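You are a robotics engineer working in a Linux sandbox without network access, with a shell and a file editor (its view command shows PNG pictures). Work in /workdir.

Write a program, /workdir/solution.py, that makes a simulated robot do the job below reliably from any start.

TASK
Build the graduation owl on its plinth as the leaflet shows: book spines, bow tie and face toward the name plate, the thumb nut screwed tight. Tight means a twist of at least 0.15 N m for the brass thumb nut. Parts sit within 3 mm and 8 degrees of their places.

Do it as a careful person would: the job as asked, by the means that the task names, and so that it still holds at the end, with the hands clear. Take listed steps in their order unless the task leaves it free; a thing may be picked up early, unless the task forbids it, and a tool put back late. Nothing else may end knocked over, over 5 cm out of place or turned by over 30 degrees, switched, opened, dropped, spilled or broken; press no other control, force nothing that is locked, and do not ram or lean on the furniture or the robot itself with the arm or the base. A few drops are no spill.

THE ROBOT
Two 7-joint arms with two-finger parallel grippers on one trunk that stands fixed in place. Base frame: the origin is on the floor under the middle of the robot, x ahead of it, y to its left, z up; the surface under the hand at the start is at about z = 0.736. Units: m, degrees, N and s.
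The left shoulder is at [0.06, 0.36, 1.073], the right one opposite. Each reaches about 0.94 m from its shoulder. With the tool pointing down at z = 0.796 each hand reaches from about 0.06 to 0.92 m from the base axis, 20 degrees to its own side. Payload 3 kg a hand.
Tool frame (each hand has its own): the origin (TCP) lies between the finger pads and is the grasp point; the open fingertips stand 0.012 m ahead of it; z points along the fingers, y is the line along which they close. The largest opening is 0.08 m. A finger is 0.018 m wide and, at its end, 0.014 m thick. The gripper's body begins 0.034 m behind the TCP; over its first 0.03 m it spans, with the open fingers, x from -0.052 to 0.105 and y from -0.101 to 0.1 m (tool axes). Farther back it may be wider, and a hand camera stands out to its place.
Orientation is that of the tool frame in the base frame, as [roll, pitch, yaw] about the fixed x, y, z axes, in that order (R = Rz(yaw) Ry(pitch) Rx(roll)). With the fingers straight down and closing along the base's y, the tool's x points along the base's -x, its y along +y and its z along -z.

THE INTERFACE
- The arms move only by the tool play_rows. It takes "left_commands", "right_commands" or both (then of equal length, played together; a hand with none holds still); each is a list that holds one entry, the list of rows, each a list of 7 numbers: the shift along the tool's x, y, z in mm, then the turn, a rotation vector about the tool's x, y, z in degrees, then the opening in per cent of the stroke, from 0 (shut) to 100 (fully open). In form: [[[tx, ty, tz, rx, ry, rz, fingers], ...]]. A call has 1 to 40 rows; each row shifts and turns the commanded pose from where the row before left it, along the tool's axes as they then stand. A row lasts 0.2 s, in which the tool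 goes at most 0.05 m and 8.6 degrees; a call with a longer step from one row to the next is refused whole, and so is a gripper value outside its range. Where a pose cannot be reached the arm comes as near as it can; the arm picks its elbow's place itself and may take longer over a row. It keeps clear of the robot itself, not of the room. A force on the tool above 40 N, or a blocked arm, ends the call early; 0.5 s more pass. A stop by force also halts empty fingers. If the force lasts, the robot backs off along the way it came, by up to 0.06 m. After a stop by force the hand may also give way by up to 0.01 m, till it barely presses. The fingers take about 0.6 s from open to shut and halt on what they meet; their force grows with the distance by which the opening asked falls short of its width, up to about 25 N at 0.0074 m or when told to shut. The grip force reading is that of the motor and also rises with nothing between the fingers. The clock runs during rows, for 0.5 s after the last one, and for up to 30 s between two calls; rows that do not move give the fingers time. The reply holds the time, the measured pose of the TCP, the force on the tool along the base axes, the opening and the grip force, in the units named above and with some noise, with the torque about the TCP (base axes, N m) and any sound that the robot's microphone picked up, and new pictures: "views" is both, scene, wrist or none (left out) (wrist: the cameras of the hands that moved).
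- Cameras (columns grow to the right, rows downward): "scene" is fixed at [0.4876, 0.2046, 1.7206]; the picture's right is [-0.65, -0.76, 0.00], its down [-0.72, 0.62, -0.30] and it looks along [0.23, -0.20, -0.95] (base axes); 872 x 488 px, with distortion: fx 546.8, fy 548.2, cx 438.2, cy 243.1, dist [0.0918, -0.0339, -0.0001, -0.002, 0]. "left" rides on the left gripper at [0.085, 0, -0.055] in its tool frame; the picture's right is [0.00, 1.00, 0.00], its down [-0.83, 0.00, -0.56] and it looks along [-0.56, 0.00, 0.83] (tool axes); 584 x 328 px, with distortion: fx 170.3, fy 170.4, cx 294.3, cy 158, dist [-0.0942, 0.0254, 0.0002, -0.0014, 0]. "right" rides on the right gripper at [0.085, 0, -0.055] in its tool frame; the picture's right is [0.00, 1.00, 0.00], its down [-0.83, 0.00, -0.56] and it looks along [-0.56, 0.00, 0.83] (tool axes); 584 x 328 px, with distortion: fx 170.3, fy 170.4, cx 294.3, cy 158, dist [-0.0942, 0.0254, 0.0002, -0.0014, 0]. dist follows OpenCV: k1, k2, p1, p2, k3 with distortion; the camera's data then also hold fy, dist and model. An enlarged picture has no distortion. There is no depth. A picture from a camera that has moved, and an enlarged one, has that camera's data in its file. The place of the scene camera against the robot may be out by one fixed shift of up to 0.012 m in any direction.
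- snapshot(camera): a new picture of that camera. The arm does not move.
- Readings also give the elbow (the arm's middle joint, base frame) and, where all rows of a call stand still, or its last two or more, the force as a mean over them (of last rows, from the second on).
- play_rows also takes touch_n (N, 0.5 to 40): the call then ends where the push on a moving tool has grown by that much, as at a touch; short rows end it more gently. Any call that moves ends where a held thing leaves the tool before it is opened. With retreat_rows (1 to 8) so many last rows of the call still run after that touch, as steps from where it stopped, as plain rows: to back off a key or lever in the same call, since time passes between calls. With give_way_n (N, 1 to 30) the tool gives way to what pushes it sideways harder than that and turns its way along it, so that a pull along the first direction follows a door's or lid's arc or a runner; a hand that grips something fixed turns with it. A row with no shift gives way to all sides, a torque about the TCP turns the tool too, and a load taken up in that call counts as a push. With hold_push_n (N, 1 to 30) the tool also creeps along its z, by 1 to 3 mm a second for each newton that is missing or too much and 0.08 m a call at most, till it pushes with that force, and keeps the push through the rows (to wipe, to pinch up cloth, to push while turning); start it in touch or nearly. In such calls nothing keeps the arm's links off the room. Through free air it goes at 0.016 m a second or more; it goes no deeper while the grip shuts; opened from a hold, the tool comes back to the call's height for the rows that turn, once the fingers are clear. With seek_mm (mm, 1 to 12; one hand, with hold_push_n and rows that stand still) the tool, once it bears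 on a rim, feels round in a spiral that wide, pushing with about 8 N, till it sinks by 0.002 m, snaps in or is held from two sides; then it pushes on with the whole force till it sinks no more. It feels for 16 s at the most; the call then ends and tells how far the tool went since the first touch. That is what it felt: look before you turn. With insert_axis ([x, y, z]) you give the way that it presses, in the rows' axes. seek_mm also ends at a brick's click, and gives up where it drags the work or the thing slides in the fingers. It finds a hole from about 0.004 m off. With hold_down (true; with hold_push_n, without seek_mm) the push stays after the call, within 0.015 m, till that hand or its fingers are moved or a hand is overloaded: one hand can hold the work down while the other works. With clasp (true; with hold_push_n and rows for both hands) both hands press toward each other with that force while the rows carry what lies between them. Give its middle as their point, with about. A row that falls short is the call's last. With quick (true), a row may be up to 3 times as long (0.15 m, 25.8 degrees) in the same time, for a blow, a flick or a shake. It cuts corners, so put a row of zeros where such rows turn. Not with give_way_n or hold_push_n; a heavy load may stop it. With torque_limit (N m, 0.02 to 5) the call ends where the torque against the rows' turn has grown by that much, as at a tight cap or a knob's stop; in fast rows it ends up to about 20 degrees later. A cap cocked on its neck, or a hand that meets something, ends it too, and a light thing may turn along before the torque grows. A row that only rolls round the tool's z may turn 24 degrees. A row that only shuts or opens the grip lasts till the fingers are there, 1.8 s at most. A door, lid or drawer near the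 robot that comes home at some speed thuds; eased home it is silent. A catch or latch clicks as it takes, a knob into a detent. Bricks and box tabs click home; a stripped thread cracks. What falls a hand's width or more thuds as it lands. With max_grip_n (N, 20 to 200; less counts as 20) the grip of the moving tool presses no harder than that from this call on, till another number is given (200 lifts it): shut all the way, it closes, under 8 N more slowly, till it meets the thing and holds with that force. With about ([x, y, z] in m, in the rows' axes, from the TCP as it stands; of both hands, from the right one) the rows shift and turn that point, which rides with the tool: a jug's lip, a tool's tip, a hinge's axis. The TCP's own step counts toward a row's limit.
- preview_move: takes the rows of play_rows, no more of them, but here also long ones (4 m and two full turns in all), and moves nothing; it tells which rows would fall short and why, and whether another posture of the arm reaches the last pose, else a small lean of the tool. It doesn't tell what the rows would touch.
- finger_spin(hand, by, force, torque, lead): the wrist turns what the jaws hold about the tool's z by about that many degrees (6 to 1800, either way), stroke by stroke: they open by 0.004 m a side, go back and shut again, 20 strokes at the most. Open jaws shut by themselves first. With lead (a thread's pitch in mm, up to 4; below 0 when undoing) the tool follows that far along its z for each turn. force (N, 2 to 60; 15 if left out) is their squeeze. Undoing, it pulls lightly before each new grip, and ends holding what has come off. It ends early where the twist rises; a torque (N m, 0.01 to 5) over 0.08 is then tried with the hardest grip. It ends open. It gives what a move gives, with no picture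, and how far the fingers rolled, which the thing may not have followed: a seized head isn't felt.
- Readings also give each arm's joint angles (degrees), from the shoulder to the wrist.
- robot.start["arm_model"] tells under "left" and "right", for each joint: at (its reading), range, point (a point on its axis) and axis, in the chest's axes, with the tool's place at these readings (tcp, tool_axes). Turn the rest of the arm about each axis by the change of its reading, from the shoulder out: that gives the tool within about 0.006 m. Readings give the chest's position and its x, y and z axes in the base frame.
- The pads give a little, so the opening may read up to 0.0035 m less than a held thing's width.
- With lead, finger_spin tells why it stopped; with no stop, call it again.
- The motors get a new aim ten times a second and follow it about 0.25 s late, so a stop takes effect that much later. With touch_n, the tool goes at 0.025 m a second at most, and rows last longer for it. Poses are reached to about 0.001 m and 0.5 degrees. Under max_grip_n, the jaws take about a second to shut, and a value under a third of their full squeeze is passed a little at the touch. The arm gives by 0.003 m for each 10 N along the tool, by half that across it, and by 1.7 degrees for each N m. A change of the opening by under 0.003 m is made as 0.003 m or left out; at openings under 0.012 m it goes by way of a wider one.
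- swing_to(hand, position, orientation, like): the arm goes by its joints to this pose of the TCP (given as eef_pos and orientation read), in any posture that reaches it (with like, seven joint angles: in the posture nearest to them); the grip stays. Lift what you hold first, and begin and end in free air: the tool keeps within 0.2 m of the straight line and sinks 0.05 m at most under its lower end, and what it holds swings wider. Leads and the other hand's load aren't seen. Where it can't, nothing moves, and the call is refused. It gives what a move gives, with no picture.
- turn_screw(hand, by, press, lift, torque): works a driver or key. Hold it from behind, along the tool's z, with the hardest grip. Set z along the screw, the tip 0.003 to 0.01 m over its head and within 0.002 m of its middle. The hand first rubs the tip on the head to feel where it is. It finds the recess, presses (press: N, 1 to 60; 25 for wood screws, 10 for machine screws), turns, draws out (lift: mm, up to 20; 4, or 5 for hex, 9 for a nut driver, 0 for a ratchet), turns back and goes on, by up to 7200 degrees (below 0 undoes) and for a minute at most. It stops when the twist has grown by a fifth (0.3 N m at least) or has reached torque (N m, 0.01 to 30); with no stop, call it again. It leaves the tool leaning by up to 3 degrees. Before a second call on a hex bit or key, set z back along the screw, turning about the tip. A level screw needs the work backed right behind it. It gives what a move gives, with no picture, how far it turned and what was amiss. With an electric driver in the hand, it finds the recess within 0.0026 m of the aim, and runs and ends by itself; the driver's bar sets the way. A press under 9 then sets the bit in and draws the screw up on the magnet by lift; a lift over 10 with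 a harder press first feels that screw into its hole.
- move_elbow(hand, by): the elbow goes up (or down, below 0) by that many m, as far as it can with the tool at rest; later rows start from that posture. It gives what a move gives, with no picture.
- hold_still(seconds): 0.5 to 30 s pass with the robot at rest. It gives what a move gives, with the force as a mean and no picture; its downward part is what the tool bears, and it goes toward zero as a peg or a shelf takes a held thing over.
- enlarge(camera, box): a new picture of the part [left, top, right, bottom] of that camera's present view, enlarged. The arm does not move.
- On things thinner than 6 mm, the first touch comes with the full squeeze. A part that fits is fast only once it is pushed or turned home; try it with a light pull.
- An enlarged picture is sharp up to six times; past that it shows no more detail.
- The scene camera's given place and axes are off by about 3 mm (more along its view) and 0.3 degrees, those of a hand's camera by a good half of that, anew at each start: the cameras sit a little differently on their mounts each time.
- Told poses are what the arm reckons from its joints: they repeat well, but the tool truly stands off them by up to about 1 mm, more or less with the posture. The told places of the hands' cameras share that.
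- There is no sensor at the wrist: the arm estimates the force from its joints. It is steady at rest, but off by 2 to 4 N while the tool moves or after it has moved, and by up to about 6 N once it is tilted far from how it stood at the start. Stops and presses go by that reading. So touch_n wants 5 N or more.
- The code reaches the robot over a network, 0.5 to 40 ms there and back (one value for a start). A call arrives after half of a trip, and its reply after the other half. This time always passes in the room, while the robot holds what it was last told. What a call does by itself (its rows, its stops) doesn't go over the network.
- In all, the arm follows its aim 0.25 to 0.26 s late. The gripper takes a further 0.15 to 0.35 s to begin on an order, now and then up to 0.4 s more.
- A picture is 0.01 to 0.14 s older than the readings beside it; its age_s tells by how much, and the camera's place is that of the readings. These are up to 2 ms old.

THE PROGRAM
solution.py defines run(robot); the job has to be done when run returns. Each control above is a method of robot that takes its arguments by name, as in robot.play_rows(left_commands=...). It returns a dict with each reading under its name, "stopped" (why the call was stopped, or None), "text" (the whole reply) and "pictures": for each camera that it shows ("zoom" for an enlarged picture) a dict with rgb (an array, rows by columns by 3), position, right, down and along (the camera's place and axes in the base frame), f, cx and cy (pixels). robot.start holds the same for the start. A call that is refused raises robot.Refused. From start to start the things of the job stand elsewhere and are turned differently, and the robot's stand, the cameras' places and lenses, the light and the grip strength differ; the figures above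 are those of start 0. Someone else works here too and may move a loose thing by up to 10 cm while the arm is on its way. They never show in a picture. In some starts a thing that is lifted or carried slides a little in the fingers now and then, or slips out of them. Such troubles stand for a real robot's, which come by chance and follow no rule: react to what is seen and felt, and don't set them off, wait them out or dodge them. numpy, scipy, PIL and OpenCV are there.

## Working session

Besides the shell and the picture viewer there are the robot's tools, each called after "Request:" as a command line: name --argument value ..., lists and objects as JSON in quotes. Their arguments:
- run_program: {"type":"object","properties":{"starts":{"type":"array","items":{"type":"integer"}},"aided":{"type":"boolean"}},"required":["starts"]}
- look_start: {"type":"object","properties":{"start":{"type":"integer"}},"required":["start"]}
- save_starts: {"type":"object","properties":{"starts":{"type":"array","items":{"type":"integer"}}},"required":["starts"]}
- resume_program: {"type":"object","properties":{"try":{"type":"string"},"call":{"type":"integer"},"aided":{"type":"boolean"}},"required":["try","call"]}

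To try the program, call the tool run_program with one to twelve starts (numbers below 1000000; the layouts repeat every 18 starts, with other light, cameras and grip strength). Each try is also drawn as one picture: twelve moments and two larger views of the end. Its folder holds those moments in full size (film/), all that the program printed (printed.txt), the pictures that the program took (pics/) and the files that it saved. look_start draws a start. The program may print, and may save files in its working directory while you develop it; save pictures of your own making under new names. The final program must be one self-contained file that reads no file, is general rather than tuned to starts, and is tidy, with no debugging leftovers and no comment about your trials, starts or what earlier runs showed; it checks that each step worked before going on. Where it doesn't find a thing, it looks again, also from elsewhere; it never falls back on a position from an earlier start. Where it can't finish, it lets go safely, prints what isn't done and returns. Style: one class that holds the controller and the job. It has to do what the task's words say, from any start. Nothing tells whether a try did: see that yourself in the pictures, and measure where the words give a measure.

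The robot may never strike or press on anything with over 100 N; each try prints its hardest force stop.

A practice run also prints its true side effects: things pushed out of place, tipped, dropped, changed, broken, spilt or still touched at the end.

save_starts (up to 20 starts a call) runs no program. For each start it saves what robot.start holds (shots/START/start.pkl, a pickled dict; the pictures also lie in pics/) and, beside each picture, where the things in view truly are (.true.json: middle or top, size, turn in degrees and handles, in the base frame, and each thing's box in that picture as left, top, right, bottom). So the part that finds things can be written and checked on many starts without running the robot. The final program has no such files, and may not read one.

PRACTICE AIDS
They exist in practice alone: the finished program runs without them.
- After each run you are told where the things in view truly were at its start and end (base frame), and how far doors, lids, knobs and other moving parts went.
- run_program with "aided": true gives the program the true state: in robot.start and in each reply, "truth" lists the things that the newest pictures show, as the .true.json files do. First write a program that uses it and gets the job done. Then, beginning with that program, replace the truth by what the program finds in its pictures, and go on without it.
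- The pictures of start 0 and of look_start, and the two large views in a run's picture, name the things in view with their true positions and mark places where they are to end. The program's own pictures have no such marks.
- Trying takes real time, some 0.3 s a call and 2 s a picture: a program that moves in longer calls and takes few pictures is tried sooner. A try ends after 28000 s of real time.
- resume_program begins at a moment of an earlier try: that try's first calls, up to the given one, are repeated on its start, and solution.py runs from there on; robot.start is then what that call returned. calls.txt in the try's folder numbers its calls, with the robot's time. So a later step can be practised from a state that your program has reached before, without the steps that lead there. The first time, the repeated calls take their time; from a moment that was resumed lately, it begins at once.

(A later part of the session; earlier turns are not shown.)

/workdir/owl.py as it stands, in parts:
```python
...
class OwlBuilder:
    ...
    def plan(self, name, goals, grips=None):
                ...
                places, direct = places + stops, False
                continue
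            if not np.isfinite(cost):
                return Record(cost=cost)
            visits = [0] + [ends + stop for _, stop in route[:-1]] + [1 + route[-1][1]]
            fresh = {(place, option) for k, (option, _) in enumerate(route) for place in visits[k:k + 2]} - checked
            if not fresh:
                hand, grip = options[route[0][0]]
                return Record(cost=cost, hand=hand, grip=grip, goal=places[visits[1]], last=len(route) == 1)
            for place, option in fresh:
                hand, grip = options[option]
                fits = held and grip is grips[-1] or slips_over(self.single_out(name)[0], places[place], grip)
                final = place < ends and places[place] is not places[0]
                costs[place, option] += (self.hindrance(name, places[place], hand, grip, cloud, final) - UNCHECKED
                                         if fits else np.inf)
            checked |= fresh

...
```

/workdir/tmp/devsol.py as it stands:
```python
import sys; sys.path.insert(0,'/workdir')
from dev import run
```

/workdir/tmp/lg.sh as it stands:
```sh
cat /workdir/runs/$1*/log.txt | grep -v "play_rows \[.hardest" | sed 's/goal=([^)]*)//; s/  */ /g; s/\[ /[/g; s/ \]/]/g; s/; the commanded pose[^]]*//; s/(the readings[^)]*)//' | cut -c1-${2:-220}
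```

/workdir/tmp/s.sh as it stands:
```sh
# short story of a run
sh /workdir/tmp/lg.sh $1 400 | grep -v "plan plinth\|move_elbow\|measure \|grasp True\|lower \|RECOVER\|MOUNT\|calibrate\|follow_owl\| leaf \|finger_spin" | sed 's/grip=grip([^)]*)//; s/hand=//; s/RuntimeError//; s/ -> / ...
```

View /workdir/tmp/m.jpg

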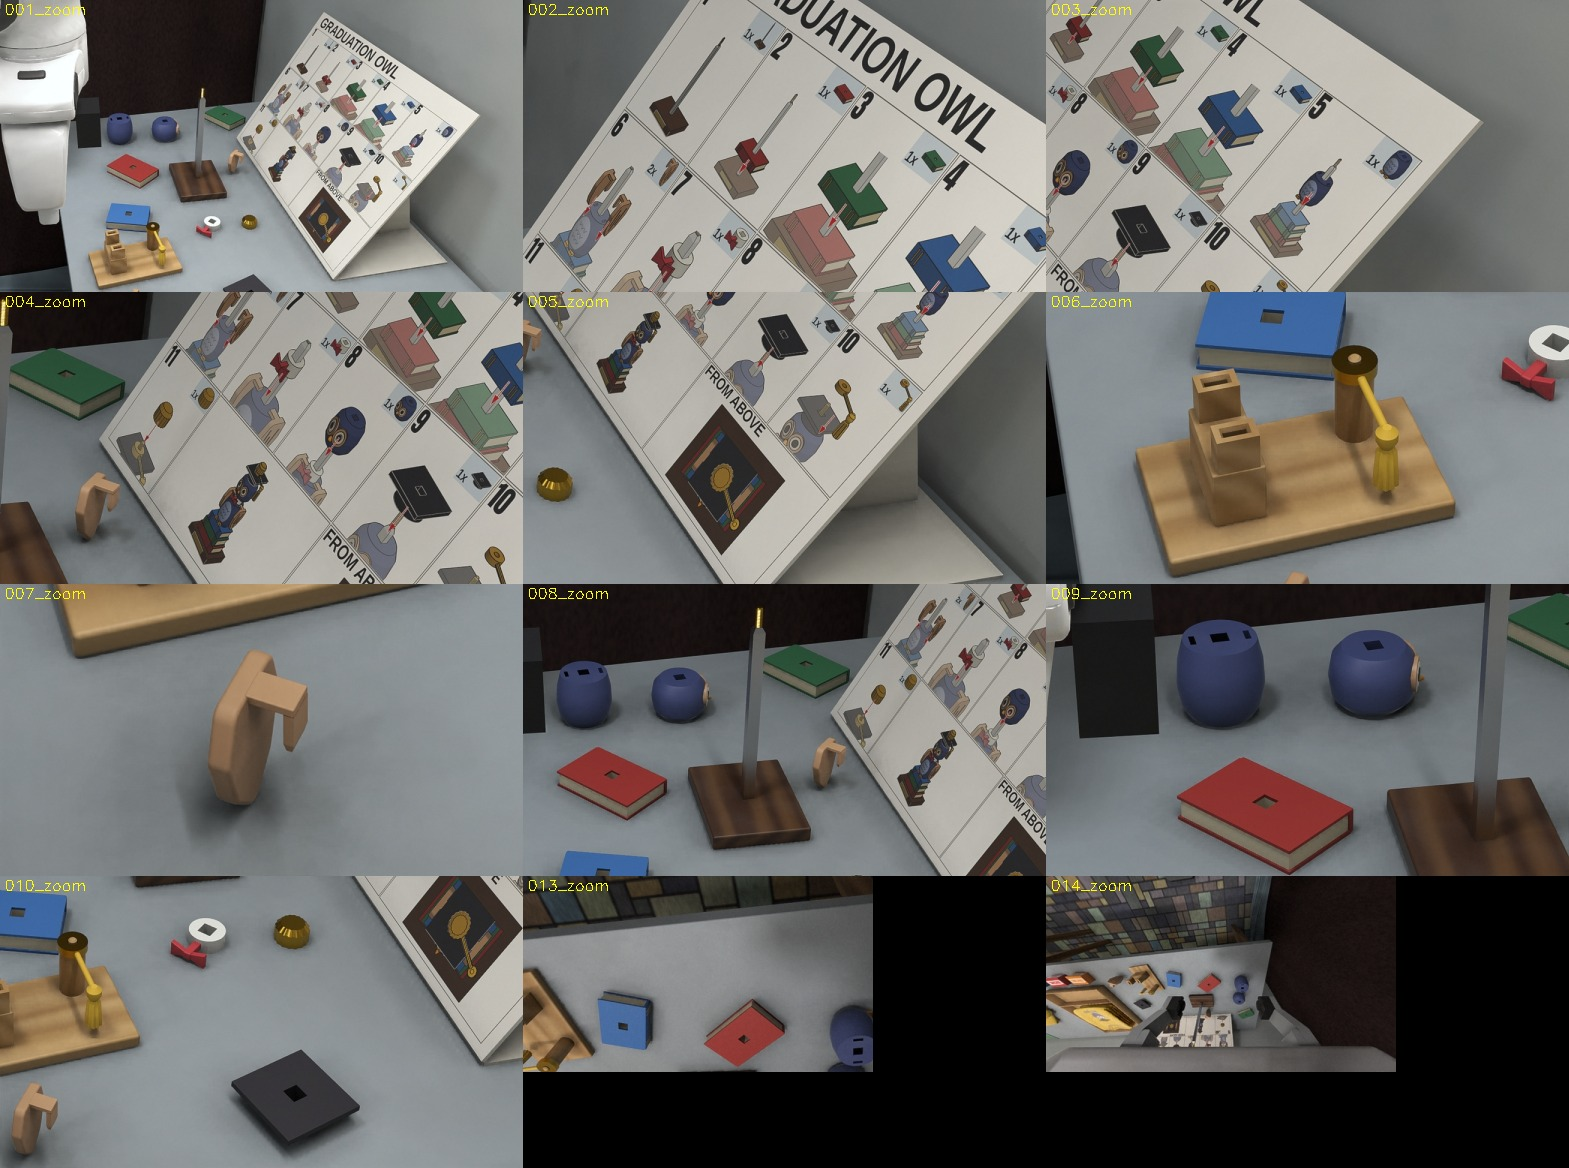

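View /workdir/runs/033_start1001/film.png

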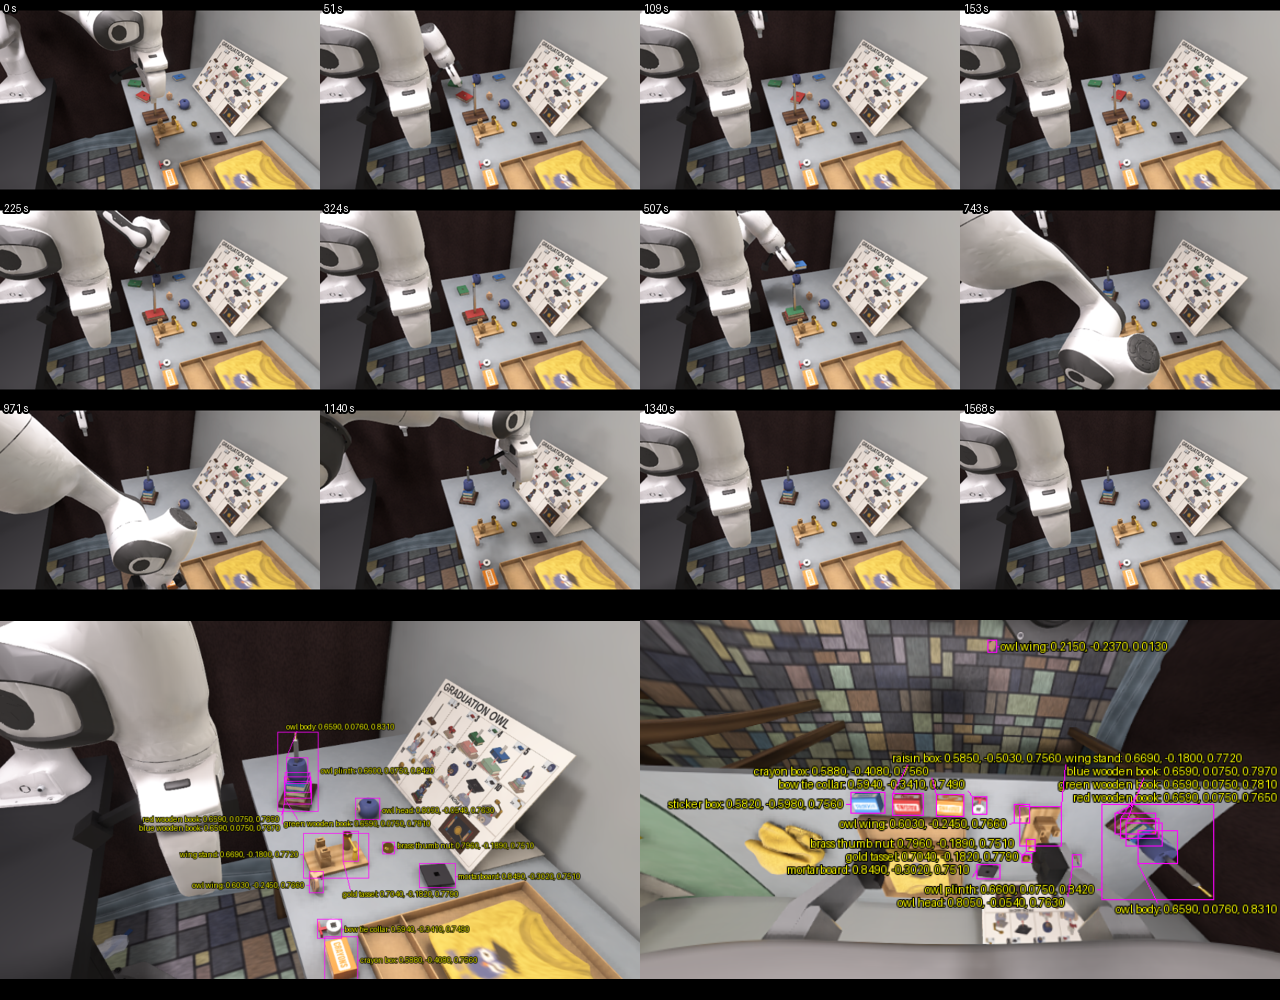

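```bash
cd /workdir; echo "dict(p=0)" > tmp/cfg.txt; cp tmp/devsol.py solution.py; for r in 031_start1 031_start2 031_start7; do sh tmp/lg.sh $r 200 | grep "follow_owl\|nip_up\|finger_spin\|TIGHTEN" | cut -c1-190; done
```

```text
 617 868 TIGHTEN right
 618 932 !! finger_spin ['fingers rolled: 278.0', 'strokes: 9'] [12.8, 46.9, -6.3, 66.8, 5.1, 66.8, 42.9]
 620 932 follow_owl right -> 0.48 4s col0 hea0 mor0 tas-20 nut43 h102 err[-1.3 0.1 0.5 y-0 T0] (809.7,-244.2,943.7 y143.6 t179.6)
 622 980 !! finger_spin ['fingers rolled: 450.0', 'strokes: 4'] [2.8, 46.7, 9.2, 68.4, -7.6, 65.0, -41.0]
 624 980 follow_owl right -> 0.42 3s col0 hea0 mor0 tas-20 nut-48 h101 err[-1.0 -0.3 0.5 y-1 T0] (810.0,-244.4,939.9 y-126.8 t179.4)
 626 1062 !! finger_spin ['fingers rolled: 448.0', 'strokes: 11'] [5.0, 47.5, 5.4, 66.2, -3.7, 66.8, -16.4]
 628 1062 follow_owl right -> 8.23 3s col0 hea0 mor0 tas-21 nut-129 h100 err[-1.3 -0.1 0.5 y-2 T0] (811.4,-246.8,940.0 y-153.5 t179.3)
 630 1129 !! finger_spin ['fingers rolled: 298.0', 'strokes: 9'] [11.0, 47.6, -4.0, 66.0, 3.7, 66.8, 38.1]
 632 1129 follow_owl right -> 1.36 3s col0 hea0 mor0 tas-21 nut-65 h99 err[-1.0 0.7 0.5 y-0 T0] (812.2,-247.1,940.3 y148.7 t179.5)
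 634 1197 !! finger_spin ['fingers rolled: 312.0', 'strokes: 8'] [7.9, 46.8, 1.0, 67.4, -0.9, 65.4, 8.1]
 636 1197 follow_owl right -> 0.62 3s col0 hea0 mor0 tas-21 nut-34 h98 err[-0.9 -0.2 0.5 y-1 T0] (811.7,-246.9,940.3 y-179.1 t179.6)
 638 1228 !! finger_spin ['fingers rolled: 125.0', 'strokes: 4', 'stopped: the twist at the wrist rose to the torque asked for'] [1.9, 47.4, 10.3, 66.8, -8.1, 66.7, -44.5]
 640 1228 follow_owl right -> 4.96 3s col0 hea0 mor0 tas-20 nut-153 h98 err[-0.8 -0.4 0.5 y-0 T0] (810.6,-247.4,941.6 y-123.4 t179.7)
 642 1239 !! finger_spin ['fingers rolled: 40.0', 'strokes: 1'] [6.1, 46.5, 3.5, 67.7, -3.1, 65.7, -6.8]
 644 1239 follow_owl right -> 0.45 3s col0 hea0 mor0 tas-20 nut167 h98 err[-1.1 -0.4 0.6 y-1 T0] (810.3,-249.5,941.5 y-163.3 t179.7)
 646 1292 !! finger_spin ['fingers rolled: 183.0', 'strokes: 7', 'stopped: the twist at the wrist rose to the torque asked for'] [0.5, 47.2, 12.1, 67.5, -9.2, 66.0, -54.7]
 648 1292 follow_owl right -> 0.25 4s col0 hea0 mor0 tas-21 nut-26 h97 err[-0.2 -0.7 0.6 y-1 T0] (810.8,-249.5,941.4 y-112.9 t179.6)
 650 1308 !! finger_spin ['fingers rolled: 1.0', 'strokes: 2', 'stopped: the twist at the wrist rose to the torque asked for'] [0.7, 47.3, 11.8, 67.2, -9.5, 66.5, -54.3]
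 652 1308 follow_owl right -> 0.16 3s col0 hea0 mor-1 tas-21 nut-32 h97 err[-0.3 -0.7 0.6 y-1 T0] (810.5,-249.7,941.8 y-113.1 t180.0)
 659 1324 nip_up right -> 0.14 40s
 661 1324 follow_owl right -> 0.84 3s col0 hea0 mor0 tas-20 nut-75 h97 err[-1.6 -1.3 0.5 y-0 T0] (811.5,-249.5,940.2 y-141.5 t160.1)
 668 1339 nip_up right -> -0.10 34s
 670 1339 follow_owl right -> 0.50 3s col0 hea-1 mor-1 tas-20 nut-116 h97 err[-1.7 -1.3 0.5 y-1 T0] (812.2,-250.7,940.6 y-140.3 t159.7)
 677 1354 nip_up right -> 0.07 46s
 679 1354 follow_owl right -> 0.10 3s col0 hea0 mor0 tas-20 nut-155 h97 err[-0.6 0.2 0.5 y0 T0] (812.9,-250.8,940.4 y-140.2 t159.7)
 686 1370 nip_up right -> 0.29 45s
 688 1370 follow_owl right -> 1.06 3s col-1 hea-1 mor-1 tas-21 nut161 h97 err[-2.2 -1.2 0.4 y-1 T0] (815.4,-249.9,941.2 y-140.3 t159.9)
 695 1385 nip_up right -> 0.33 50s
 697 1385 follow_owl right -> 0.25 3s col0 hea0 mor0 tas-20 nut117 h97 err[-1.6 -0.2 0.4 y0 T0] (815.2,-250.9,940.6 y-141.3 t160.0)
 704 1400 nip_up right -> 0.53 39s
 706 1400 follow_owl right -> 33.58 3s col0 hea0 mor0 tas-20 nut113 h97 err[-0.7 -0.4 0.3 y0 T0] (817.1,-250.6,941.1 y-141.4 t160.3)
 746 856 TIGHTEN left
 747 901 !! finger_spin ['hardest press of base, trunk or arm so far: 73 N', 'fingers rolled: 450.0', 'strokes: 4'] [-1.3, 5.5, -1.2, 131.5, -0.7, 42.8, -18.4]
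 749 901 follow_owl left -> 0.54 4s col0 hea0 mor0 tas-20 nut-24 h102 err[-0.9 0.3 1.1 y0 T0] (582.6,384.1,948.0 y163.6 t179.4)
 751 973 !! finger_spin ['hardest press of base, trunk or arm so far: 73 N', 'fingers rolled: 407.0', 'strokes: 10'] [-10.8, 6.2, 8.2, 131.3, -1.1, 42.8, -183.2]
 753 973 follow_owl left -> 1.93 4s col0 hea0 mor0 tas-20 nut-70 h100 err[2.2 0.3 1.0 y-1 T0] (583.2,383.4,944.5 y-1.5 t179.9)
 755 1040 !! finger_spin ['hardest press of base, trunk or arm so far: 73 N', 'fingers rolled: 300.0', 'strokes: 8'] [-4.3, 6.0, 1.8, 131.4, -0.4, 42.6, -62.9]
 757 1040 follow_owl left -> 0.16 3s col0 hea0 mor0 tas-20 nut-8 h100 err[0.2 0.8 1.0 y-0 T0] (583.5,383.5,945.3 y119.3 t179.9)
 759 1109 !! finger_spin ['hardest press of base, trunk or arm so far: 73 N', 'fingers rolled: 361.0', 'strokes: 8'] [-4.5, 6.2, 2.0, 131.0, -0.9, 43.3, -62.9]
 761 1109 follow_owl left -> 0.21 3s col0 hea0 mor0 tas-21 nut-9 h99 err[-0.3 0.5 1.0 y-1 T0] (582.8,383.8,944.6 y119.0 t179.3)
 763 1182 !! finger_spin ['hardest press of base, trunk or arm so far: 73 N', 'fingers rolled: 357.0', 'strokes: 10'] [-7.6, 6.1, 5.2, 131.1, -1.1, 43.2, -118.4]
 765 1182 follow_owl left -> 0.40 4s col-1 hea0 mor0 tas-21 nut-4 h98 err[0.8 0.9 1.0 y-1 T0] (583.2,383.2,945.3 y63.3 t179.5)
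 767 1224 !! finger_spin ['hardest press of base, trunk or arm so far: 73 N', 'fingers rolled: 254.0', 'strokes: 4', 'stopped: the twist at the wrist rose to the torque asked for'] [-2.5, 5.
 769 1224 follow_owl left -> 0.35 3s col-1 hea-1 mor-1 tas-21 nut95 h97 err[-0.4 -0.4 1.0 y-1 T0] (582.2,383.4,945.3 y161.8 t179.8)
 771 1240 !! finger_spin ['hardest press of base, trunk or arm so far: 73 N', 'fingers rolled: 2.0', 'strokes: 2', 'stopped: the twist at the wrist rose to the torque asked for'] [-2.7, 5.7,
 773 1240 follow_owl left -> 0.15 3s col-1 hea-1 mor-1 tas-21 nut92 h97 err[-0.6 -0.3 1.0 y-1 T0] (582.4,383.4,946.1 y158.5 t179.6)
 780 1257 nip_up left -> 0.05 28s
 782 1257 follow_owl left -> 0.72 3s col0 hea0 mor-1 tas-23 nut47 h97 err[0.7 -1.0 1.0 y-2 T0] (581.9,382.4,945.3 y-131.6 t159.7)
 789 1272 nip_up left -> 0.09 34s
 791 1272 follow_owl left -> 0.31 3s col0 hea-1 mor-1 tas-23 nut3 h97 err[0.3 -1.1 1.0 y-2 T0] (583.1,381.5,944.5 y-132.5 t160.0)
 798 1287 nip_up left -> 0.13 32s
 800 1287 follow_owl left -> 0.07 3s col-1 hea-1 mor-1 tas-23 nut-40 h97 err[0.6 -0.6 1.0 y-2 T0] (584.7,381.7,945.2 y-132.8 t160.0)
 807 1302 nip_up left -> 0.11 31s
 809 1302 follow_owl left -> 0.78 3s col-1 hea-1 mor-1 tas-23 nut-84 h97 err[0.9 -0.8 1.0 y-2 T0] (586.7,381.9,945.8 y-132.9 t160.0)
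 816 1318 nip_up left -> 0.13 32s
 818 1318 follow_owl left -> 0.53 3s col-1 hea-1 mor-1 tas-23 nut-123 h97 err[0.6 -1.0 1.0 y-2 T0] (587.2,382.5,944.7 y-132.1 t160.4)
 825 1333 nip_up left -> 0.15 34s
 827 1333 follow_owl left -> 6.01 4s col0 hea0 mor-1 tas-23 nut-149 h97 err[0.1 -0.3 1.0 y-2 T0] (588.1,382.0,945.7 y-132.7 t160.0)
 834 1348 nip_up left -> 0.11 31s
 836 1348 follow_owl left -> 0.35 4s col-1 hea-1 mor-1 tas-23 nut-165 h97 err[0.3 -0.8 1.0 y-2 T0] (590.1,382.5,945.1 y-138.7 t160.1)
 843 1363 nip_up left -> 0.17 36s
 845 1363 follow_owl left -> 0.14 3s col0 hea-1 mor-1 tas-23 nut-165 h97 err[0.5 -0.6 1.0 y-2 T0] (592.4,381.7,945.2 y-138.9 t160.1)
 852 1379 nip_up left -> 0.66 38s
 854 1379 follow_owl left -> 35.05 3s col0 hea-1 mor-1 tas-23 nut-164 h97 err[0.3 -1.5 1.0 y-2 T0] (593.5,382.4,945.9 y-138.9 t160.0)
 861 1393 nip_up left -> 0.13 37s
 863 1393 follow_owl left -> 0.55 3s col0 hea-1 mor-1 tas-23 nut-165 h97 err[-0.1 -0.4 1.0 y-2 T0] (595.4,382.8,945.0 y-173.9 t159.7)
 870 1408 nip_up left -> 0.79 37s
 872 1408 follow_owl left -> 34.72 3s col0 hea-1 mor-1 tas-23 nut-165 h97 err[-0.4 -1.5 1.0 y-3 T0] (597.0,382.9,945.4 y-173.3 t160.2)
 405 657 TIGHTEN left
 406 732 !! finger_spin ['fingers rolled: 349.0', 'strokes: 10'] [21.9, 11.5, -4.7, 123.7, 0.1, 44.5, 59.5]
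 408 732 follow_owl left -> 0.59 4s col0 hea0 mor0 tas-20 nut-30 h102 err[0.1 0.3 -0.4 y-0 T0] (597.8,195.0,946.2 y-137.8 t179.0)
 410 799 !! finger_spin ['fingers rolled: 429.0', 'strokes: 8'] [11.9, 12.3, 5.4, 123.1, -1.8, 44.8, -7.0]
 412 799 follow_owl left -> 0.18 4s col0 hea0 mor0 tas-19 nut-95 h101 err[-1.5 -0.3 -0.4 y1 T0] (599.1,193.9,942.1 y154.6 t179.9)
 414 868 !! finger_spin ['fingers rolled: 450.0', 'strokes: 9'] [13.6, 12.4, 4.4, 123.1, -2.2, 45.0, 24.5]
 416 868 follow_owl left -> 6.71 3s col-1 hea0 mor0 tas-19 nut-176 h100 err[-0.7 -0.4 -0.4 y1 T0] (596.3,188.7,940.6 y-174.9 t179.3)
 418 932 !! finger_spin ['fingers rolled: 450.0', 'strokes: 10'] [-2.5, 12.6, 20.6, 124.1, -7.3, 43.8, -121.4]
 420 932 follow_owl left -> 10.63 4s col0 hea0 mor0 tas-19 nut107 h99 err[0.6 1.3 -0.4 y0 T0] (595.0,189.5,940.3 y35.7 t179.2)
 422 998 !! finger_spin ['fingers rolled: 298.0', 'strokes: 9'] [-9.4, 13.4, 27.5, 123.6, -8.5, 44.8, -177.2]
 424 998 follow_owl left -> 2.17 4s col0 hea0 mor0 tas-20 nut171 h98 err[1.1 -0.1 -0.3 y0 T0] (595.5,190.4,941.8 y-20.7 t179.9)
 426 1057 !! finger_spin ['fingers rolled: 184.0', 'strokes: 7', 'stopped: the twist at the wrist rose to the torque asked for'] [8.1, 11.8, 9.5, 124.1, -1.8, 44.1, -9.1]
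 428 1057 follow_owl left -> 0.65 4s col-1 hea-1 mor-1 tas-21 nut-16 h97 err[-1.4 0.5 -0.3 y-1 T0] (594.2,190.3,942.2 y152.2 t179.3)
 430 1072 !! finger_spin ['fingers rolled: 2.0', 'strokes: 2', 'stopped: the twist at the wrist rose to the torque asked for'] [8.2, 11.7, 9.5, 124.1, -2.5, 44.2, -9.5]
 432 1072 follow_owl left -> 0.10 5s col-1 hea-1 mor-1 tas-21 nut-17 h97 err[-1.4 0.4 -0.3 y-0 T0] (594.0,190.4,942.7 y151.2 t179.7)
 439 1089 nip_up left -> 0.12 43s
 441 1089 follow_owl left -> 0.10 4s col-1 hea-1 mor-1 tas-20 nut-63 h97 err[-1.5 0.3 -0.3 y-0 T0] (593.6,190.2,942.2 y150.9 t160.0)
 448 1105 nip_up left -> 0.13 40s
 450 1105 follow_owl left -> 0.00 4s col-1 hea-1 mor-1 tas-20 nut-109 h97 err[-1.3 0.2 -0.3 y-0 T0] (593.4,190.3,941.7 y151.0 t160.0)
 457 1121 nip_up left -> 0.15 41s
 459 1121 follow_owl left -> 0.10 4s col-1 hea-1 mor-1 tas-21 nut-154 h97 err[-0.7 0.3 -0.3 y-0 T0] (594.0,189.5,941.9 y151.1 t160.1)
 466 1137 nip_up left -> 0.14 41s
 468 1137 follow_owl left -> 0.24 5s col-1 hea-1 mor-1 tas-21 nut161 h97 err[-1.3 0.1 -0.3 y-1 T0] (594.3,190.1,941.5 y151.1 t159.9)
 475 1154 nip_up left -> 0.45 42s
 477 1154 follow_owl left -> 0.03 4s col-1 hea-1 mor-1 tas-21 nut120 h97 err[-1.1 0.1 -0.2 y-1 T0] (594.8,189.9,941.5 y150.5 t159.9)
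 484 1170 nip_up left -> 0.45 35s
 486 1170 follow_owl left -> 0.66 4s col-1 hea-2 mor-2 tas-21 nut120 h97 err[-0.7 0.9 -0.2 y-1 T0] (594.8,189.7,941.9 y150.6 t160.0)
 493 1186 nip_up left -> 0.45 38s
 495 1186 follow_owl left -> 0.34 4s col-1 hea-1 mor-1 tas-20 nut121 h97 err[-1.7 1.2 -0.2 y0 T0] (594.8,189.5,941.5 y150.0 t160.1)
```

Request:
run_program --starts '[1001,1003,1004,1005]' --aided true

```text
start 1001: the program ran to its end; ended at 2064 s after 1368 calls; force stops 0; side effects: none; picture: runs/034_start1001/film.png
truly, at the start (base frame, m): owl plinth middle [0.643, -0.081, 0.842], turned 179.0 degrees; red wooden book middle [0.638, 0.092, 0.751], turned 120.0 degrees; green wooden book middle [0.622, 0.241, 0.751], turned -30.0 degrees; blue wooden book middle [0.901, 0.217, 0.751], turned -174.0 degrees; owl body middle [0.749, 0.214, 0.769], turned -100.0 degrees; owl wing middle [0.603, -0.245, 0.766], turned -171.0 degrees; owl wing middle [0.759, 0.031, 0.766], turned -106.0 degrees; bow tie collar middle [0.594, -0.341, 0.749], turned -97.0 degrees; owl head middle [0.805, -0.054, 0.763], turned -124.0 degrees; mortarboard middle [0.849, -0.302, 0.751], turned 167.0 degrees; gold tassel middle [0.704, -0.182, 0.779], turned -91.0 degrees; brass thumb nut middle [0.796, -0.189, 0.751], turned 130.0 degrees; wing stand middle [0.669, -0.18, 0.772], turned -91.0 degrees; crayon box middle [0.588, -0.408, 0.756], turned -95.0 degrees; raisin box middle [0.585, -0.503, 0.756], turned -92.0 degrees; sticker box middle [0.582, -0.598, 0.756], turned -89.0 degrees
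truly, at the end (base frame, m): owl plinth middle [0.661, -0.001, 0.842], turned 82.0 degrees; red wooden book middle [0.662, -0.001, 0.765], turned 82.0 degrees; green wooden book middle [0.661, -0.001, 0.781], turned 82.0 degrees; blue wooden book middle [0.661, -0.001, 0.797], turned 82.0 degrees; owl body middle [0.662, -0.001, 0.831], turned 82.0 degrees; owl wing middle [0.658, -0.026, 0.837], turned -99.0 degrees; owl wing middle [0.665, 0.024, 0.837], turned 82.0 degrees; bow tie collar middle [0.669, -0.002, 0.863], turned 81.0 degrees; owl head middle [0.665, -0.002, 0.889], turned 81.0 degrees; mortarboard middle [0.662, -0.001, 0.917], turned -99.0 degrees; gold tassel middle [0.672, 0.018, 0.915], turned 61.0 degrees; brass thumb nut middle [0.661, -0.001, 0.938], turned -152.0 degrees; crayon box middle [0.588, -0.408, 0.756], turned -95.0 degrees; raisin box middle [0.585, -0.503, 0.756], turned -92.0 degrees; sticker box middle [0.582, -0.598, 0.756], turned -89.0 degrees; wing stand middle [0.668, -0.18, 0.772], turned -91.0 degrees
Trouble: the right forearm has no room.
Trouble: the right forearm has no room.
Trouble: the body has slipped out of the hand.
Trouble: the body is not to be seen.
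Trouble: the body is not to be seen.
Trouble: the wing has turned in the hand.
Trouble: the second wing has slipped out of the hand.
Trouble: the second wing has slipped out of the hand.
Trouble: the second wing is not where it was.
Trouble: the second wing is not to be seen.
Trouble: the mortarboard does not go onto the plinth.
Trouble: the mortarboard does not go onto the plinth.
Trouble: the mortarboard has turned in the hand.
The owl is built and its nut is tight.

start 1003: the program ran to its end; ended at 637 s after 683 calls; force stops 0; side effects: none; picture: runs/034_start1003/film.png
truly, at the start (base frame, m): owl plinth middle [0.751, 0.084, 0.843], turned -13.0 degrees; red wooden book middle [0.689, 0.24, 0.753], turned -160.0 degrees; green wooden book middle [0.901, 0.39, 0.753], turned 120.0 degrees; blue wooden book middle [0.622, 0.387, 0.753], turned 32.0 degrees; owl body middle [0.723, 0.338, 0.771], turned 166.0 degrees; owl wing middle [0.861, -0.146, 0.768], turned -51.0 degrees; owl wing middle [0.804, -0.069, 0.768], turned -129.0 degrees; bow tie collar middle [0.623, 0.105, 0.751], turned -75.0 degrees; owl head middle [0.816, 0.201, 0.765], turned 154.0 degrees; mortarboard middle [0.726, -0.147, 0.753], turned 30.0 degrees; gold tassel middle [0.753, -0.033, 0.781], turned -93.0 degrees; brass thumb nut middle [0.854, 0.066, 0.753], turned 101.0 degrees; crayon box middle [0.602, -0.254, 0.758], turned -94.0 degrees; raisin box middle [0.601, -0.349, 0.758], turned -91.0 degrees; wing stand middle [0.718, -0.03, 0.774], turned -93.0 degrees; sticker box middle [0.599, -0.444, 0.758], turned -88.0 degrees
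truly, at the end (base frame, m): owl plinth middle [0.734, 0.099, 0.843], turned 75.0 degrees; red wooden book middle [0.734, 0.099, 0.767], turned 74.0 degrees; green wooden book middle [0.821, 0.418, 0.753], turned 118.0 degrees; blue wooden book middle [0.622, 0.387, 0.753], turned 32.0 degrees; owl body middle [0.723, 0.338, 0.771], turned 166.0 degrees; owl wing middle [0.861, -0.146, 0.768], turned -51.0 degrees; owl wing middle [0.804, -0.069, 0.768], turned -129.0 degrees; bow tie collar middle [0.623, 0.105, 0.751], turned -75.0 degrees; owl head middle [0.816, 0.201, 0.765], turned 154.0 degrees; mortarboard middle [0.726, -0.147, 0.753], turned 30.0 degrees; gold tassel middle [0.753, -0.033, 0.781], turned -93.0 degrees; brass thumb nut middle [0.854, 0.066, 0.753], turned 101.0 degrees; raisin box middle [0.601, -0.349, 0.758], turned -91.0 degrees; sticker box middle [0.599, -0.444, 0.758], turned -88.0 degrees; crayon box middle [0.602, -0.254, 0.758], turned -94.0 degrees
Trouble: the red book has slipped out of the hand.
Trouble: the green book is not where it was.
Trouble: the green book is not where it was.
Trouble: the green book is not where it was.
Trouble: the green book is not where it was.
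Trouble: the green book is not where it was.
Trouble: the green book is not where it was.
Trouble: the green book is not where it was.
Trouble: the green book is not where it was.
Trouble: the green book is not where it was.
Trouble: the green book is not where it was.
Trouble: the green book is not where it was.
Trouble: the green book is not where it was.
Not done: green book, blue book, body, wing, second wing, collar, head, mortarboard, tassel, nut.

start 1004: the program ran to its end; ended at 2450 s after 1739 calls; force stops 1, the hardest at 40 N; side effects: none; picture: runs/034_start1004/film.png
truly, at the start (base frame, m): owl plinth middle [0.722, 0.257, 0.832], turned 31.0 degrees; red wooden book middle [0.588, 0.158, 0.742], turned 143.0 degrees; green wooden book middle [0.656, 0.395, 0.742], turned 99.0 degrees; blue wooden book middle [0.866, 0.067, 0.742], turned -123.0 degrees; owl body middle [0.878, 0.385, 0.76], turned 76.0 degrees; owl wing middle [0.805, -0.113, 0.757], turned -170.0 degrees; owl wing middle [0.613, 0.304, 0.757], turned -7.0 degrees; bow tie collar middle [0.601, 0.023, 0.74], turned -147.0 degrees; owl head middle [0.775, 0.407, 0.754], turned -38.0 degrees; mortarboard middle [0.635, -0.141, 0.742], turned -107.0 degrees; gold tassel middle [0.766, 0.053, 0.77], turned -79.0 degrees; brass thumb nut middle [0.681, 0.16, 0.741], turned -173.0 degrees; crayon box middle [0.603, -0.272, 0.747], turned -92.0 degrees; wing stand middle [0.731, 0.047, 0.763], turned -79.0 degrees; raisin box middle [0.604, -0.367, 0.747], turned -89.0 degrees; gift tray middle [0.832, -0.364, 0.749], turned -89.0 degrees
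truly, at the end (base frame, m): owl plinth middle [0.757, 0.24, 0.832], turned 43.0 degrees; red wooden book middle [0.757, 0.24, 0.756], turned 43.0 degrees; green wooden book middle [0.757, 0.24, 0.772], turned 43.0 degrees; blue wooden book middle [0.757, 0.24, 0.788], turned 43.0 degrees; owl body middle [0.757, 0.24, 0.822], turned 43.0 degrees; owl wing middle [0.811, -0.133, 0.744], turned 0.0 degrees; owl wing middle [0.775, 0.257, 0.827], turned 44.0 degrees; bow tie collar middle [0.761, 0.234, 0.854], turned 39.0 degrees; owl head middle [0.759, 0.237, 0.88], turned 39.0 degrees; mortarboard middle [0.757, 0.24, 0.908], turned -141.0 degrees; gold tassel middle [0.777, 0.246, 0.906], turned 19.0 degrees; brass thumb nut middle [0.757, 0.24, 0.929], turned 16.0 degrees; raisin box middle [0.604, -0.367, 0.747], turned -89.0 degrees; sticker box middle [0.606, -0.462, 0.747], turned -86.0 degrees; crayon box middle [0.603, -0.272, 0.747], turned -92.0 degrees
Trouble: no grip takes the blue book to its place.
Trouble: the wing has slipped out of the hand.
Trouble: the hand has no room to set the second wing down.
Trouble: the hand has no room to set the second wing down.
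Trouble: the hand has no room to set the second wing down.
Trouble: the hand has no room to set the second wing down.
Trouble: the hand has no room to set the second wing down.
Trouble: the hand has no room to set the second wing down.
Trouble: the hand has no room to set the second wing down.
Trouble: the second wing has slipped out of the hand.
Trouble: the second wing is not where it was.
Trouble: the second wing is not to be seen.
Trouble: the hand has no room to set the second wing down.
Trouble: the plinth has turned in the hand.
Trouble: the tassel has turned in the hand.
Trouble: the tassel is not to be seen.
Trouble: the fingers did not close on the tassel as they should.
Trouble: the hand has no room to set the tassel down.
Trouble: the hand has no room to set the tassel down.
Trouble: the hand has no room to set the tassel down.
Trouble: the hand has no room to set the tassel down.
The owl is built and its nut is tight.

start 1005: the program ran to its end; ended at 712 s after 1016 calls; force stops 0; side effects: ow book blue on the floor; picture: runs/034_start1005/film.png
truly, at the start (base frame, m): owl plinth middle [0.753, 0.026, 0.839], turned -147.0 degrees; red wooden book middle [0.645, 0.176, 0.748], turned -172.0 degrees; green wooden book middle [0.639, 0.282, 0.748], turned -122.0 degrees; blue wooden book middle [0.819, 0.184, 0.748], turned 12.0 degrees; owl body middle [0.753, 0.273, 0.766], turned 25.0 degrees; owl wing middle [0.601, -0.109, 0.764], turned -25.0 degrees; owl wing middle [0.625, -0.23, 0.764], turned -178.0 degrees; bow tie collar middle [0.616, 0.074, 0.746], turned -124.0 degrees; owl head middle [0.93, 0.253, 0.76], turned -130.0 degrees; mortarboard middle [0.838, -0.241, 0.748], turned -97.0 degrees; gold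 tassel middle [0.778, -0.122, 0.776], turned -91.0 degrees; brass thumb nut middle [0.873, -0.119, 0.748], turned 107.0 degrees; crayon box middle [0.636, -0.365, 0.753], turned -89.0 degrees; raisin box middle [0.642, -0.46, 0.753], turned -86.0 degrees; sticker box middle [0.649, -0.555, 0.753], turned -83.0 degrees; wing stand middle [0.743, -0.121, 0.769], turned -91.0 degrees
truly, at the end (base frame, m): owl plinth middle [0.754, 0.026, 0.839], turned -147.0 degrees; red wooden book middle [0.754, 0.027, 0.762], turned -147.0 degrees; green wooden book middle [0.754, 0.026, 0.778], turned -147.0 degrees; blue wooden book middle [0.49, 0.106, 0.008], turned 70.0 degrees; owl body middle [0.753, 0.273, 0.766], turned 25.0 degrees; owl wing middle [0.601, -0.109, 0.764], turned -25.0 degrees; owl wing middle [0.625, -0.23, 0.764], turned -178.0 degrees; bow tie collar middle [0.613, 0.071, 0.746], turned -121.0 degrees; owl head middle [0.93, 0.253, 0.76], turned -130.0 degrees; mortarboard middle [0.838, -0.241, 0.748], turned -97.0 degrees; gold tassel middle [0.778, -0.122, 0.776], turned -91.0 degrees; brass thumb nut middle [0.873, -0.119, 0.748], turned 107.0 degrees; crayon box middle [0.636, -0.365, 0.753], turned -89.0 degrees; raisin box middle [0.642, -0.46, 0.753], turned -86.0 degrees; sticker box middle [0.649, -0.555, 0.753], turned -83.0 degrees
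Trouble: the blue book is not where it was.
Trouble: the blue book has slipped out of the hand.
Trouble: the blue book is not to be seen.
Trouble: the blue book is not to be seen.
Trouble: the blue book is not to be seen.
Trouble: the blue book is not to be seen.
Trouble: the blue book is not to be seen.
Trouble: the blue book is not to be seen.
Trouble: the blue book is not to be seen.
Trouble: the blue book is not to be seen.
Trouble: the blue book is not to be seen.
Trouble: the blue book is not to be seen.
Not done: blue book, body, wing, second wing, collar, head, mortarboard, tassel, nut.
```

```bash
cd /workdir; sh tmp/s.sh 034_start1005 170 | awk '$1<420' | head -70
```

```text
 0 0 SURVEY red book green book blue book body wing second wing collar head mortarboard tassel nut
 50 28 identify 15s z0.7407 wall0.55 doubt [] missing [] #1 q1.31
 55 50 examine red book #2 q1.74 (645.6,176.4,739.7 y-171.9 t0.0) err[0.6 0.4 -0.3 y0 T0]
 55 50 BRING_IN_REACH done [24]
 55 50 ADD red book
 55 50 plan red book cost=6.85 left  last=True 1s
 65 68 plan red book cost=14.49 left  last=True 1s
 83 92 ADD green book
 83 92 plan green book cost=3.40 left  last=True 0s
 93 105 plan green book cost=1.38 left  last=True 0s
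 109 128 ADD blue book
 109 128 plan blue book cost=12.92 left  last=False 1s
 114 136 RAISED ('the blue book is not where it was') ['add:1861', 'bring:1837', 'pick:1640', 'approach:1628', 'measure:1433']
 115 138 SURVEY blue book
 156 158 identify 2s z0.7412 wall0.56 doubt [] missing [] #21 q1.10
 156 158 ADD blue book
 156 158 plan blue book cost=9.98 left  last=False 1s
 167 182 plan blue book cost=9.95 left  last=False 1s
 167 182 PUT_DOWN (660.0,172.5,740.8 y-90.0 t0.0)
 170 192 grasp False #25 q1.54 moved [0.6 -0.3 3.4 0. 0.8 -0.3] (660.1,171.0,752.1 y-89.8 t1.0) err[0.1 -0.8 1.1 y0 T1] op51.0
 176 199 plan blue book cost=2.77 right  last=True 0s
 176 199 UNWIND left
 189 222 grasp False #29 q1.50 moved [0.6 0.3 1.4 -0.1 -0.1 -0.2] (660.8,172.9,758.6 y-90.1 t0.1) err[0.8 -0.1 -0.4 y-0 T0] op51.0
 189 222 plan blue book cost=0.53 right  last=True 0s
 190 224 !! play_rows ['stopped in row 6 (right hand): the held thing left the tool] 
 190 224 RAISED ('the blue book has slipped out of the hand') ['mount:1780', 'insert:1690', 'sight:1492', 'travel:1187', 'reach:1112', 'follow:1108']
 191 225 !! play_rows ['heard: thud, thud'] 
 192 227 SURVEY blue book
 234 251 identify 2s z0.7407 wall0.56 doubt [] missing ['blue book'] #30 q1.14
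 275 275 identify 2s z0.7407 wall0.56 doubt [] missing ['blue book'] #31 q1.16
 275 275 ADD blue book
 275 275 RAISED ('the blue book is not to be seen') ['add:1861', 'bring:1830']
 275 275 SURVEY blue book
 316 298 identify 2s z0.7407 wall0.56 doubt [] missing ['blue book'] #32 q1.11
 357 323 identify 2s z0.7407 wall0.56 doubt [] missing ['blue book'] #33 q1.15
 357 323 ADD blue book
 357 323 RAISED ('the blue book is not to be seen') ['add:1861', 'bring:1830']
 357 323 SURVEY blue book
 398 346 identify 2s z0.7407 wall0.56 doubt [] missing ['blue book'] #34 q1.14
```

```bash
cd /workdir; sh tmp/lg.sh 034_start1003 190 | grep -v "plan plinth\|move_elbow\|calibrate" | sed 's/grip=grip//' | awk '$1>50 && $1<290' | cut -c1-200
```

```text
 55 52 examine red book #2 q1.59 (688.5,240.3,743.7 y-159.9 t0.0) err[-0.5 0.3 -1.3 y0 T0]
 55 52 SHIFT_TO plinth ..
 58 77 measure plinth #3 q1.69 (749.7,85.5,742.8 y-12.6 t0.3) moved [-1.5 2.7 -0.8 0.1 0.3 0.1] err[-0.8 0.9 -1.7 y0 T0]
 60 79 measure plinth #4 q1.68 (749.7,85.7,743.9 y-12.7 t0.4) moved [-0.1 0.2 1. -0. 0.1 -0.] err[-0.8 1.2 -0.6 y0 T0]
 65 86 grasp True #5 q1.64 moved [0. -0.4 -0.4 0.2 0.4 0.1] (750.0,85.9,763.8 y-12.8 t0.4) err[0.1 0.8 -0.7 y0 T0] op10.1
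 65 86 PUT_DOWN (732.5,97.5,743.6 y75.0 t0.0)
 67 90 grasp True #6 q1.72 moved [-0.6 -0.2 -0. 0. -0.2 -0.1] (733.0,97.1,757.3 y75.4 t0.3) err[0.4 0.5 -1.2 y0 T0] op10.1
 69 93 lower 0 -> 0.93 1s
 71 96 BRING_IN_REACH done [38, 26, 30, 34, 27, 22, 25, 29, 28, 19]
 71 96 ADD red book
 71 96 plan red book -> cost=3.14 hand=left (z[-0.8 0. -0.6] x[-0.6 0. 0.8] at[31. 0. 17.4]) last=True 0s
 74 103 measure red book #7 q1.80 (690.4,241.9,744.8 y-159.6 t0.1) moved [1.9 1.5 1.1 -0. -0.1 0.3] err[1.4 1.9 -0.2 y0 T0]
 76 106 measure red book #8 q1.75 (690.1,241.7,745.2 y-159.5 t0.2) moved [-0.3 -0.2 0.4 -0.1 -0.1 0.] err[1.1 1.7 0.2 y0 T0]
 81 112 grasp True #9 q1.69 moved [0.4 -0. -0.7 0.2 0.4 0.1] (690.7,241.4,765.9 y-159.5 t0.6) err[0.6 1.4 -0.1 y1 T0] op55.6
 81 112 plan red book -> cost=14.17 hand=left (z[-0.8 0. -0.6] x[-0.6 0. 0.8] at[31. 0.1 16.9]) last=True 0s
 81 112 MOUNT (732.5,97.5,759.2 y75.0 t0.0)
 82 115 !! play_rows ['stopped in row 4 (left hand): the held thing left the tool] 
 82 115 RAISED RuntimeError('the red book has slipped out of the hand') ['mount:1780', 'insert:1690', 'sight:1492', 'travel:1187', 'reach:1112', 'follow:1108']
 82 115 RECOVER
 84 118 SURVEY red book
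 100 127 UNWIND left
 127 143 identify 2s z0.7452 wall0.67 doubt [] missing [] #10 q1.34
 127 143 leaf plin[1.2 -1.0 0.7 y-0 T0] stan[-0.1 -1.2 0.2 y0 T0] gree[-2.6 -1.3 0.2 y-0 T0] blue[-0.7 -1.4 0.2 y-0 T0] body[-1.4 -0.4 0.2 y-0 T0] head[-0.4 -0.6 0.2 y-4 T0] mort[1.2 -1.6 0.
 127 143 ADD red book
 127 143 plan red book -> cost=9.10 hand=left (z[-0.5 0. -0.8] x[0.8 -0. -0.5] at[31. -0. 17.7]) last=True 0s
 131 154 measure red book #11 q1.76 (690.6,240.4,743.9 y-159.5 t0.1) moved [1.1 1.6 -1.3 -0.1 -0.1 -0.2] err[-0.5 0.4 -1.1 y-1 T0]
 133 156 measure red book #12 q1.68 (690.4,240.4,744.2 y-159.6 t0.2) moved [-0.2 -0.1 0.3 -0.1 0. -0.] err[-0.6 0.4 -0.8 y-1 T0]
 138 163 grasp False #13 q1.56 moved [0.1 -0.5 1.1 0.1 0. -0.6] (690.2,240.2,764.0 y-159.1 t0.3) err[0.2 0.2 -1.0 y-0 T1] op55.6
 138 163 plan red book -> cost=0.00 hand=left (z[-0.5 0. -0.8] x[0.8 -0. -0.5] at[31.1 -0.5 19.]) last=True 0s
 138 163 MOUNT (733.8,97.1,759.2 y74.8 t0.0)
 146 175 measure plinth #14 q1.72 (733.4,100.7,744.7 y74.5 t0.2) moved [-0.4 3.6 -0.5 0.1 0.2 -0.4] err[1.2 2.5 0.2 y-1 T0]
 147 175 grasp True #15 q1.58 moved [-0.2 0.3 -0.2 -0. 0.1 0.1] (764.2,45.2,962.6 y74.7 t0.0) err[0.2 2.2 -0.4 y-0 T0] op55.6
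 149 177 grasp True #16 q1.56 moved [0.3 0.4 0.4 0.1 -0. 0.1] (733.4,101.3,951.4 y74.6 t0.0) err[0.5 2.3 -0.6 y-0 T0] op55.6
 151 181 lower 156.00 -> 155.62 2s
 152 181 grasp True #17 q1.62 moved [-0.1 -0.8 -0.3 0. 0. 0.] (733.0,100.5,914.6 y74.6 t0.0) err[0.0 2.5 -0.4 y-0 T0] op55.6
 153 188 lower 0.00 -> 0.31 6s
 156 191 measure red book #18 q1.40 (733.4,100.7,758.3 y74.2 t0.3) moved [-0.1 -0.1 -0.4 -0.1 0.2 -0.3] err[-0.6 1.7 -0.7 y0 T0]
 156 191 ADD green book
 156 191 plan green book -> cost=8.28 hand=left (z[-0.5 0. -0.8] x[0.8 -0. -0.5] at[31. -0. 17.7]) last=True 0s
 159 196 measure green book #19 q1.79 (899.8,391.3,743.7 y119.5 t0.2) moved [1.3 2.6 -1.5 -0.2 -0. -0.4] err[-1.2 1.3 -1.3 y-0 T0]
 161 198 measure green book #20 q0.68 (899.8,391.3,743.7 y119.5 t0.2) moved [0. 0. 0. 0. 0. 0.] err[78.8 -26.7 -1.3 y2 T0]
 161 198 RAISED RuntimeError('the green book is not where it was') ['add:1861', 'bring:1837', 'pick:1640', 'approach:1628', 'measure:1433']
 161 198 RECOVER
 162 200 SURVEY green book
 203 220 identify 1s z0.7452 wall0.67 doubt [] missing [] #21 q1.16
 203 220 leaf plin[0.8 -1.0 0.2 y-0 T0] stan[0.6 -1.2 0.2 y0 T0] gree[78.8 -26.7 -1.3 y2 T0] blue[-0.6 -1.6 0.2 y-0 T0] body[-1.3 -0.4 0.2 y-0 T0] head[-0.3 -0.5 0.2 y-4 T0] mort[1.3 -1.7 0.
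 203 220 ADD green book
 203 220 plan green book -> cost=14.94 hand=left (z[-0. -0.6 -0.8] x[-0. -0.8 0.6] at[0. 18.7 17.7]) last=False 1s
 207 234 RAISED RuntimeError('the green book is not where it was') ['add:1861', 'bring:1837', 'pick:1640', 'approach:1620', 'check_surroundings:1445']
 207 234 RECOVER
 208 236 SURVEY green book
 249 258 identify 1s z0.7452 wall0.67 doubt [] missing [] #22 q1.21
 249 258 leaf plin[0.6 -1.0 0.2 y-0 T0] stan[0.5 -1.2 0.2 y0 T0] gree[78.8 -26.7 -1.3 y2 T0] blue[-0.6 -1.4 0.2 y-0 T0] body[-1.3 -0.3 0.2 y-1 T0] head[-0.5 -0.4 0.2 y-3 T0] mort[1.2 -1.7 0.
 249 258 ADD green book
 249 258 plan green book -> cost=14.94 hand=left (z[-0. -0.6 -0.8] x[-0. -0.8 0.6] at[0. 18.7 17.7]) last=False 1s
 253 272 measure green book #23 q-0.56 (899.8,391.3,743.7 y119.5 t0.2) moved [0. 0. 0. 0. 0. 0.] err[78.8 -26.7 -1.3 y2 T0]
 253 272 RAISED RuntimeError('the green book is not where it was') ['add:1861', 'bring:1837', 'pick:1640', 'approach:1623', 'measure:1433']
 253 272 RECOVER
 254 273 SURVEY green book
```

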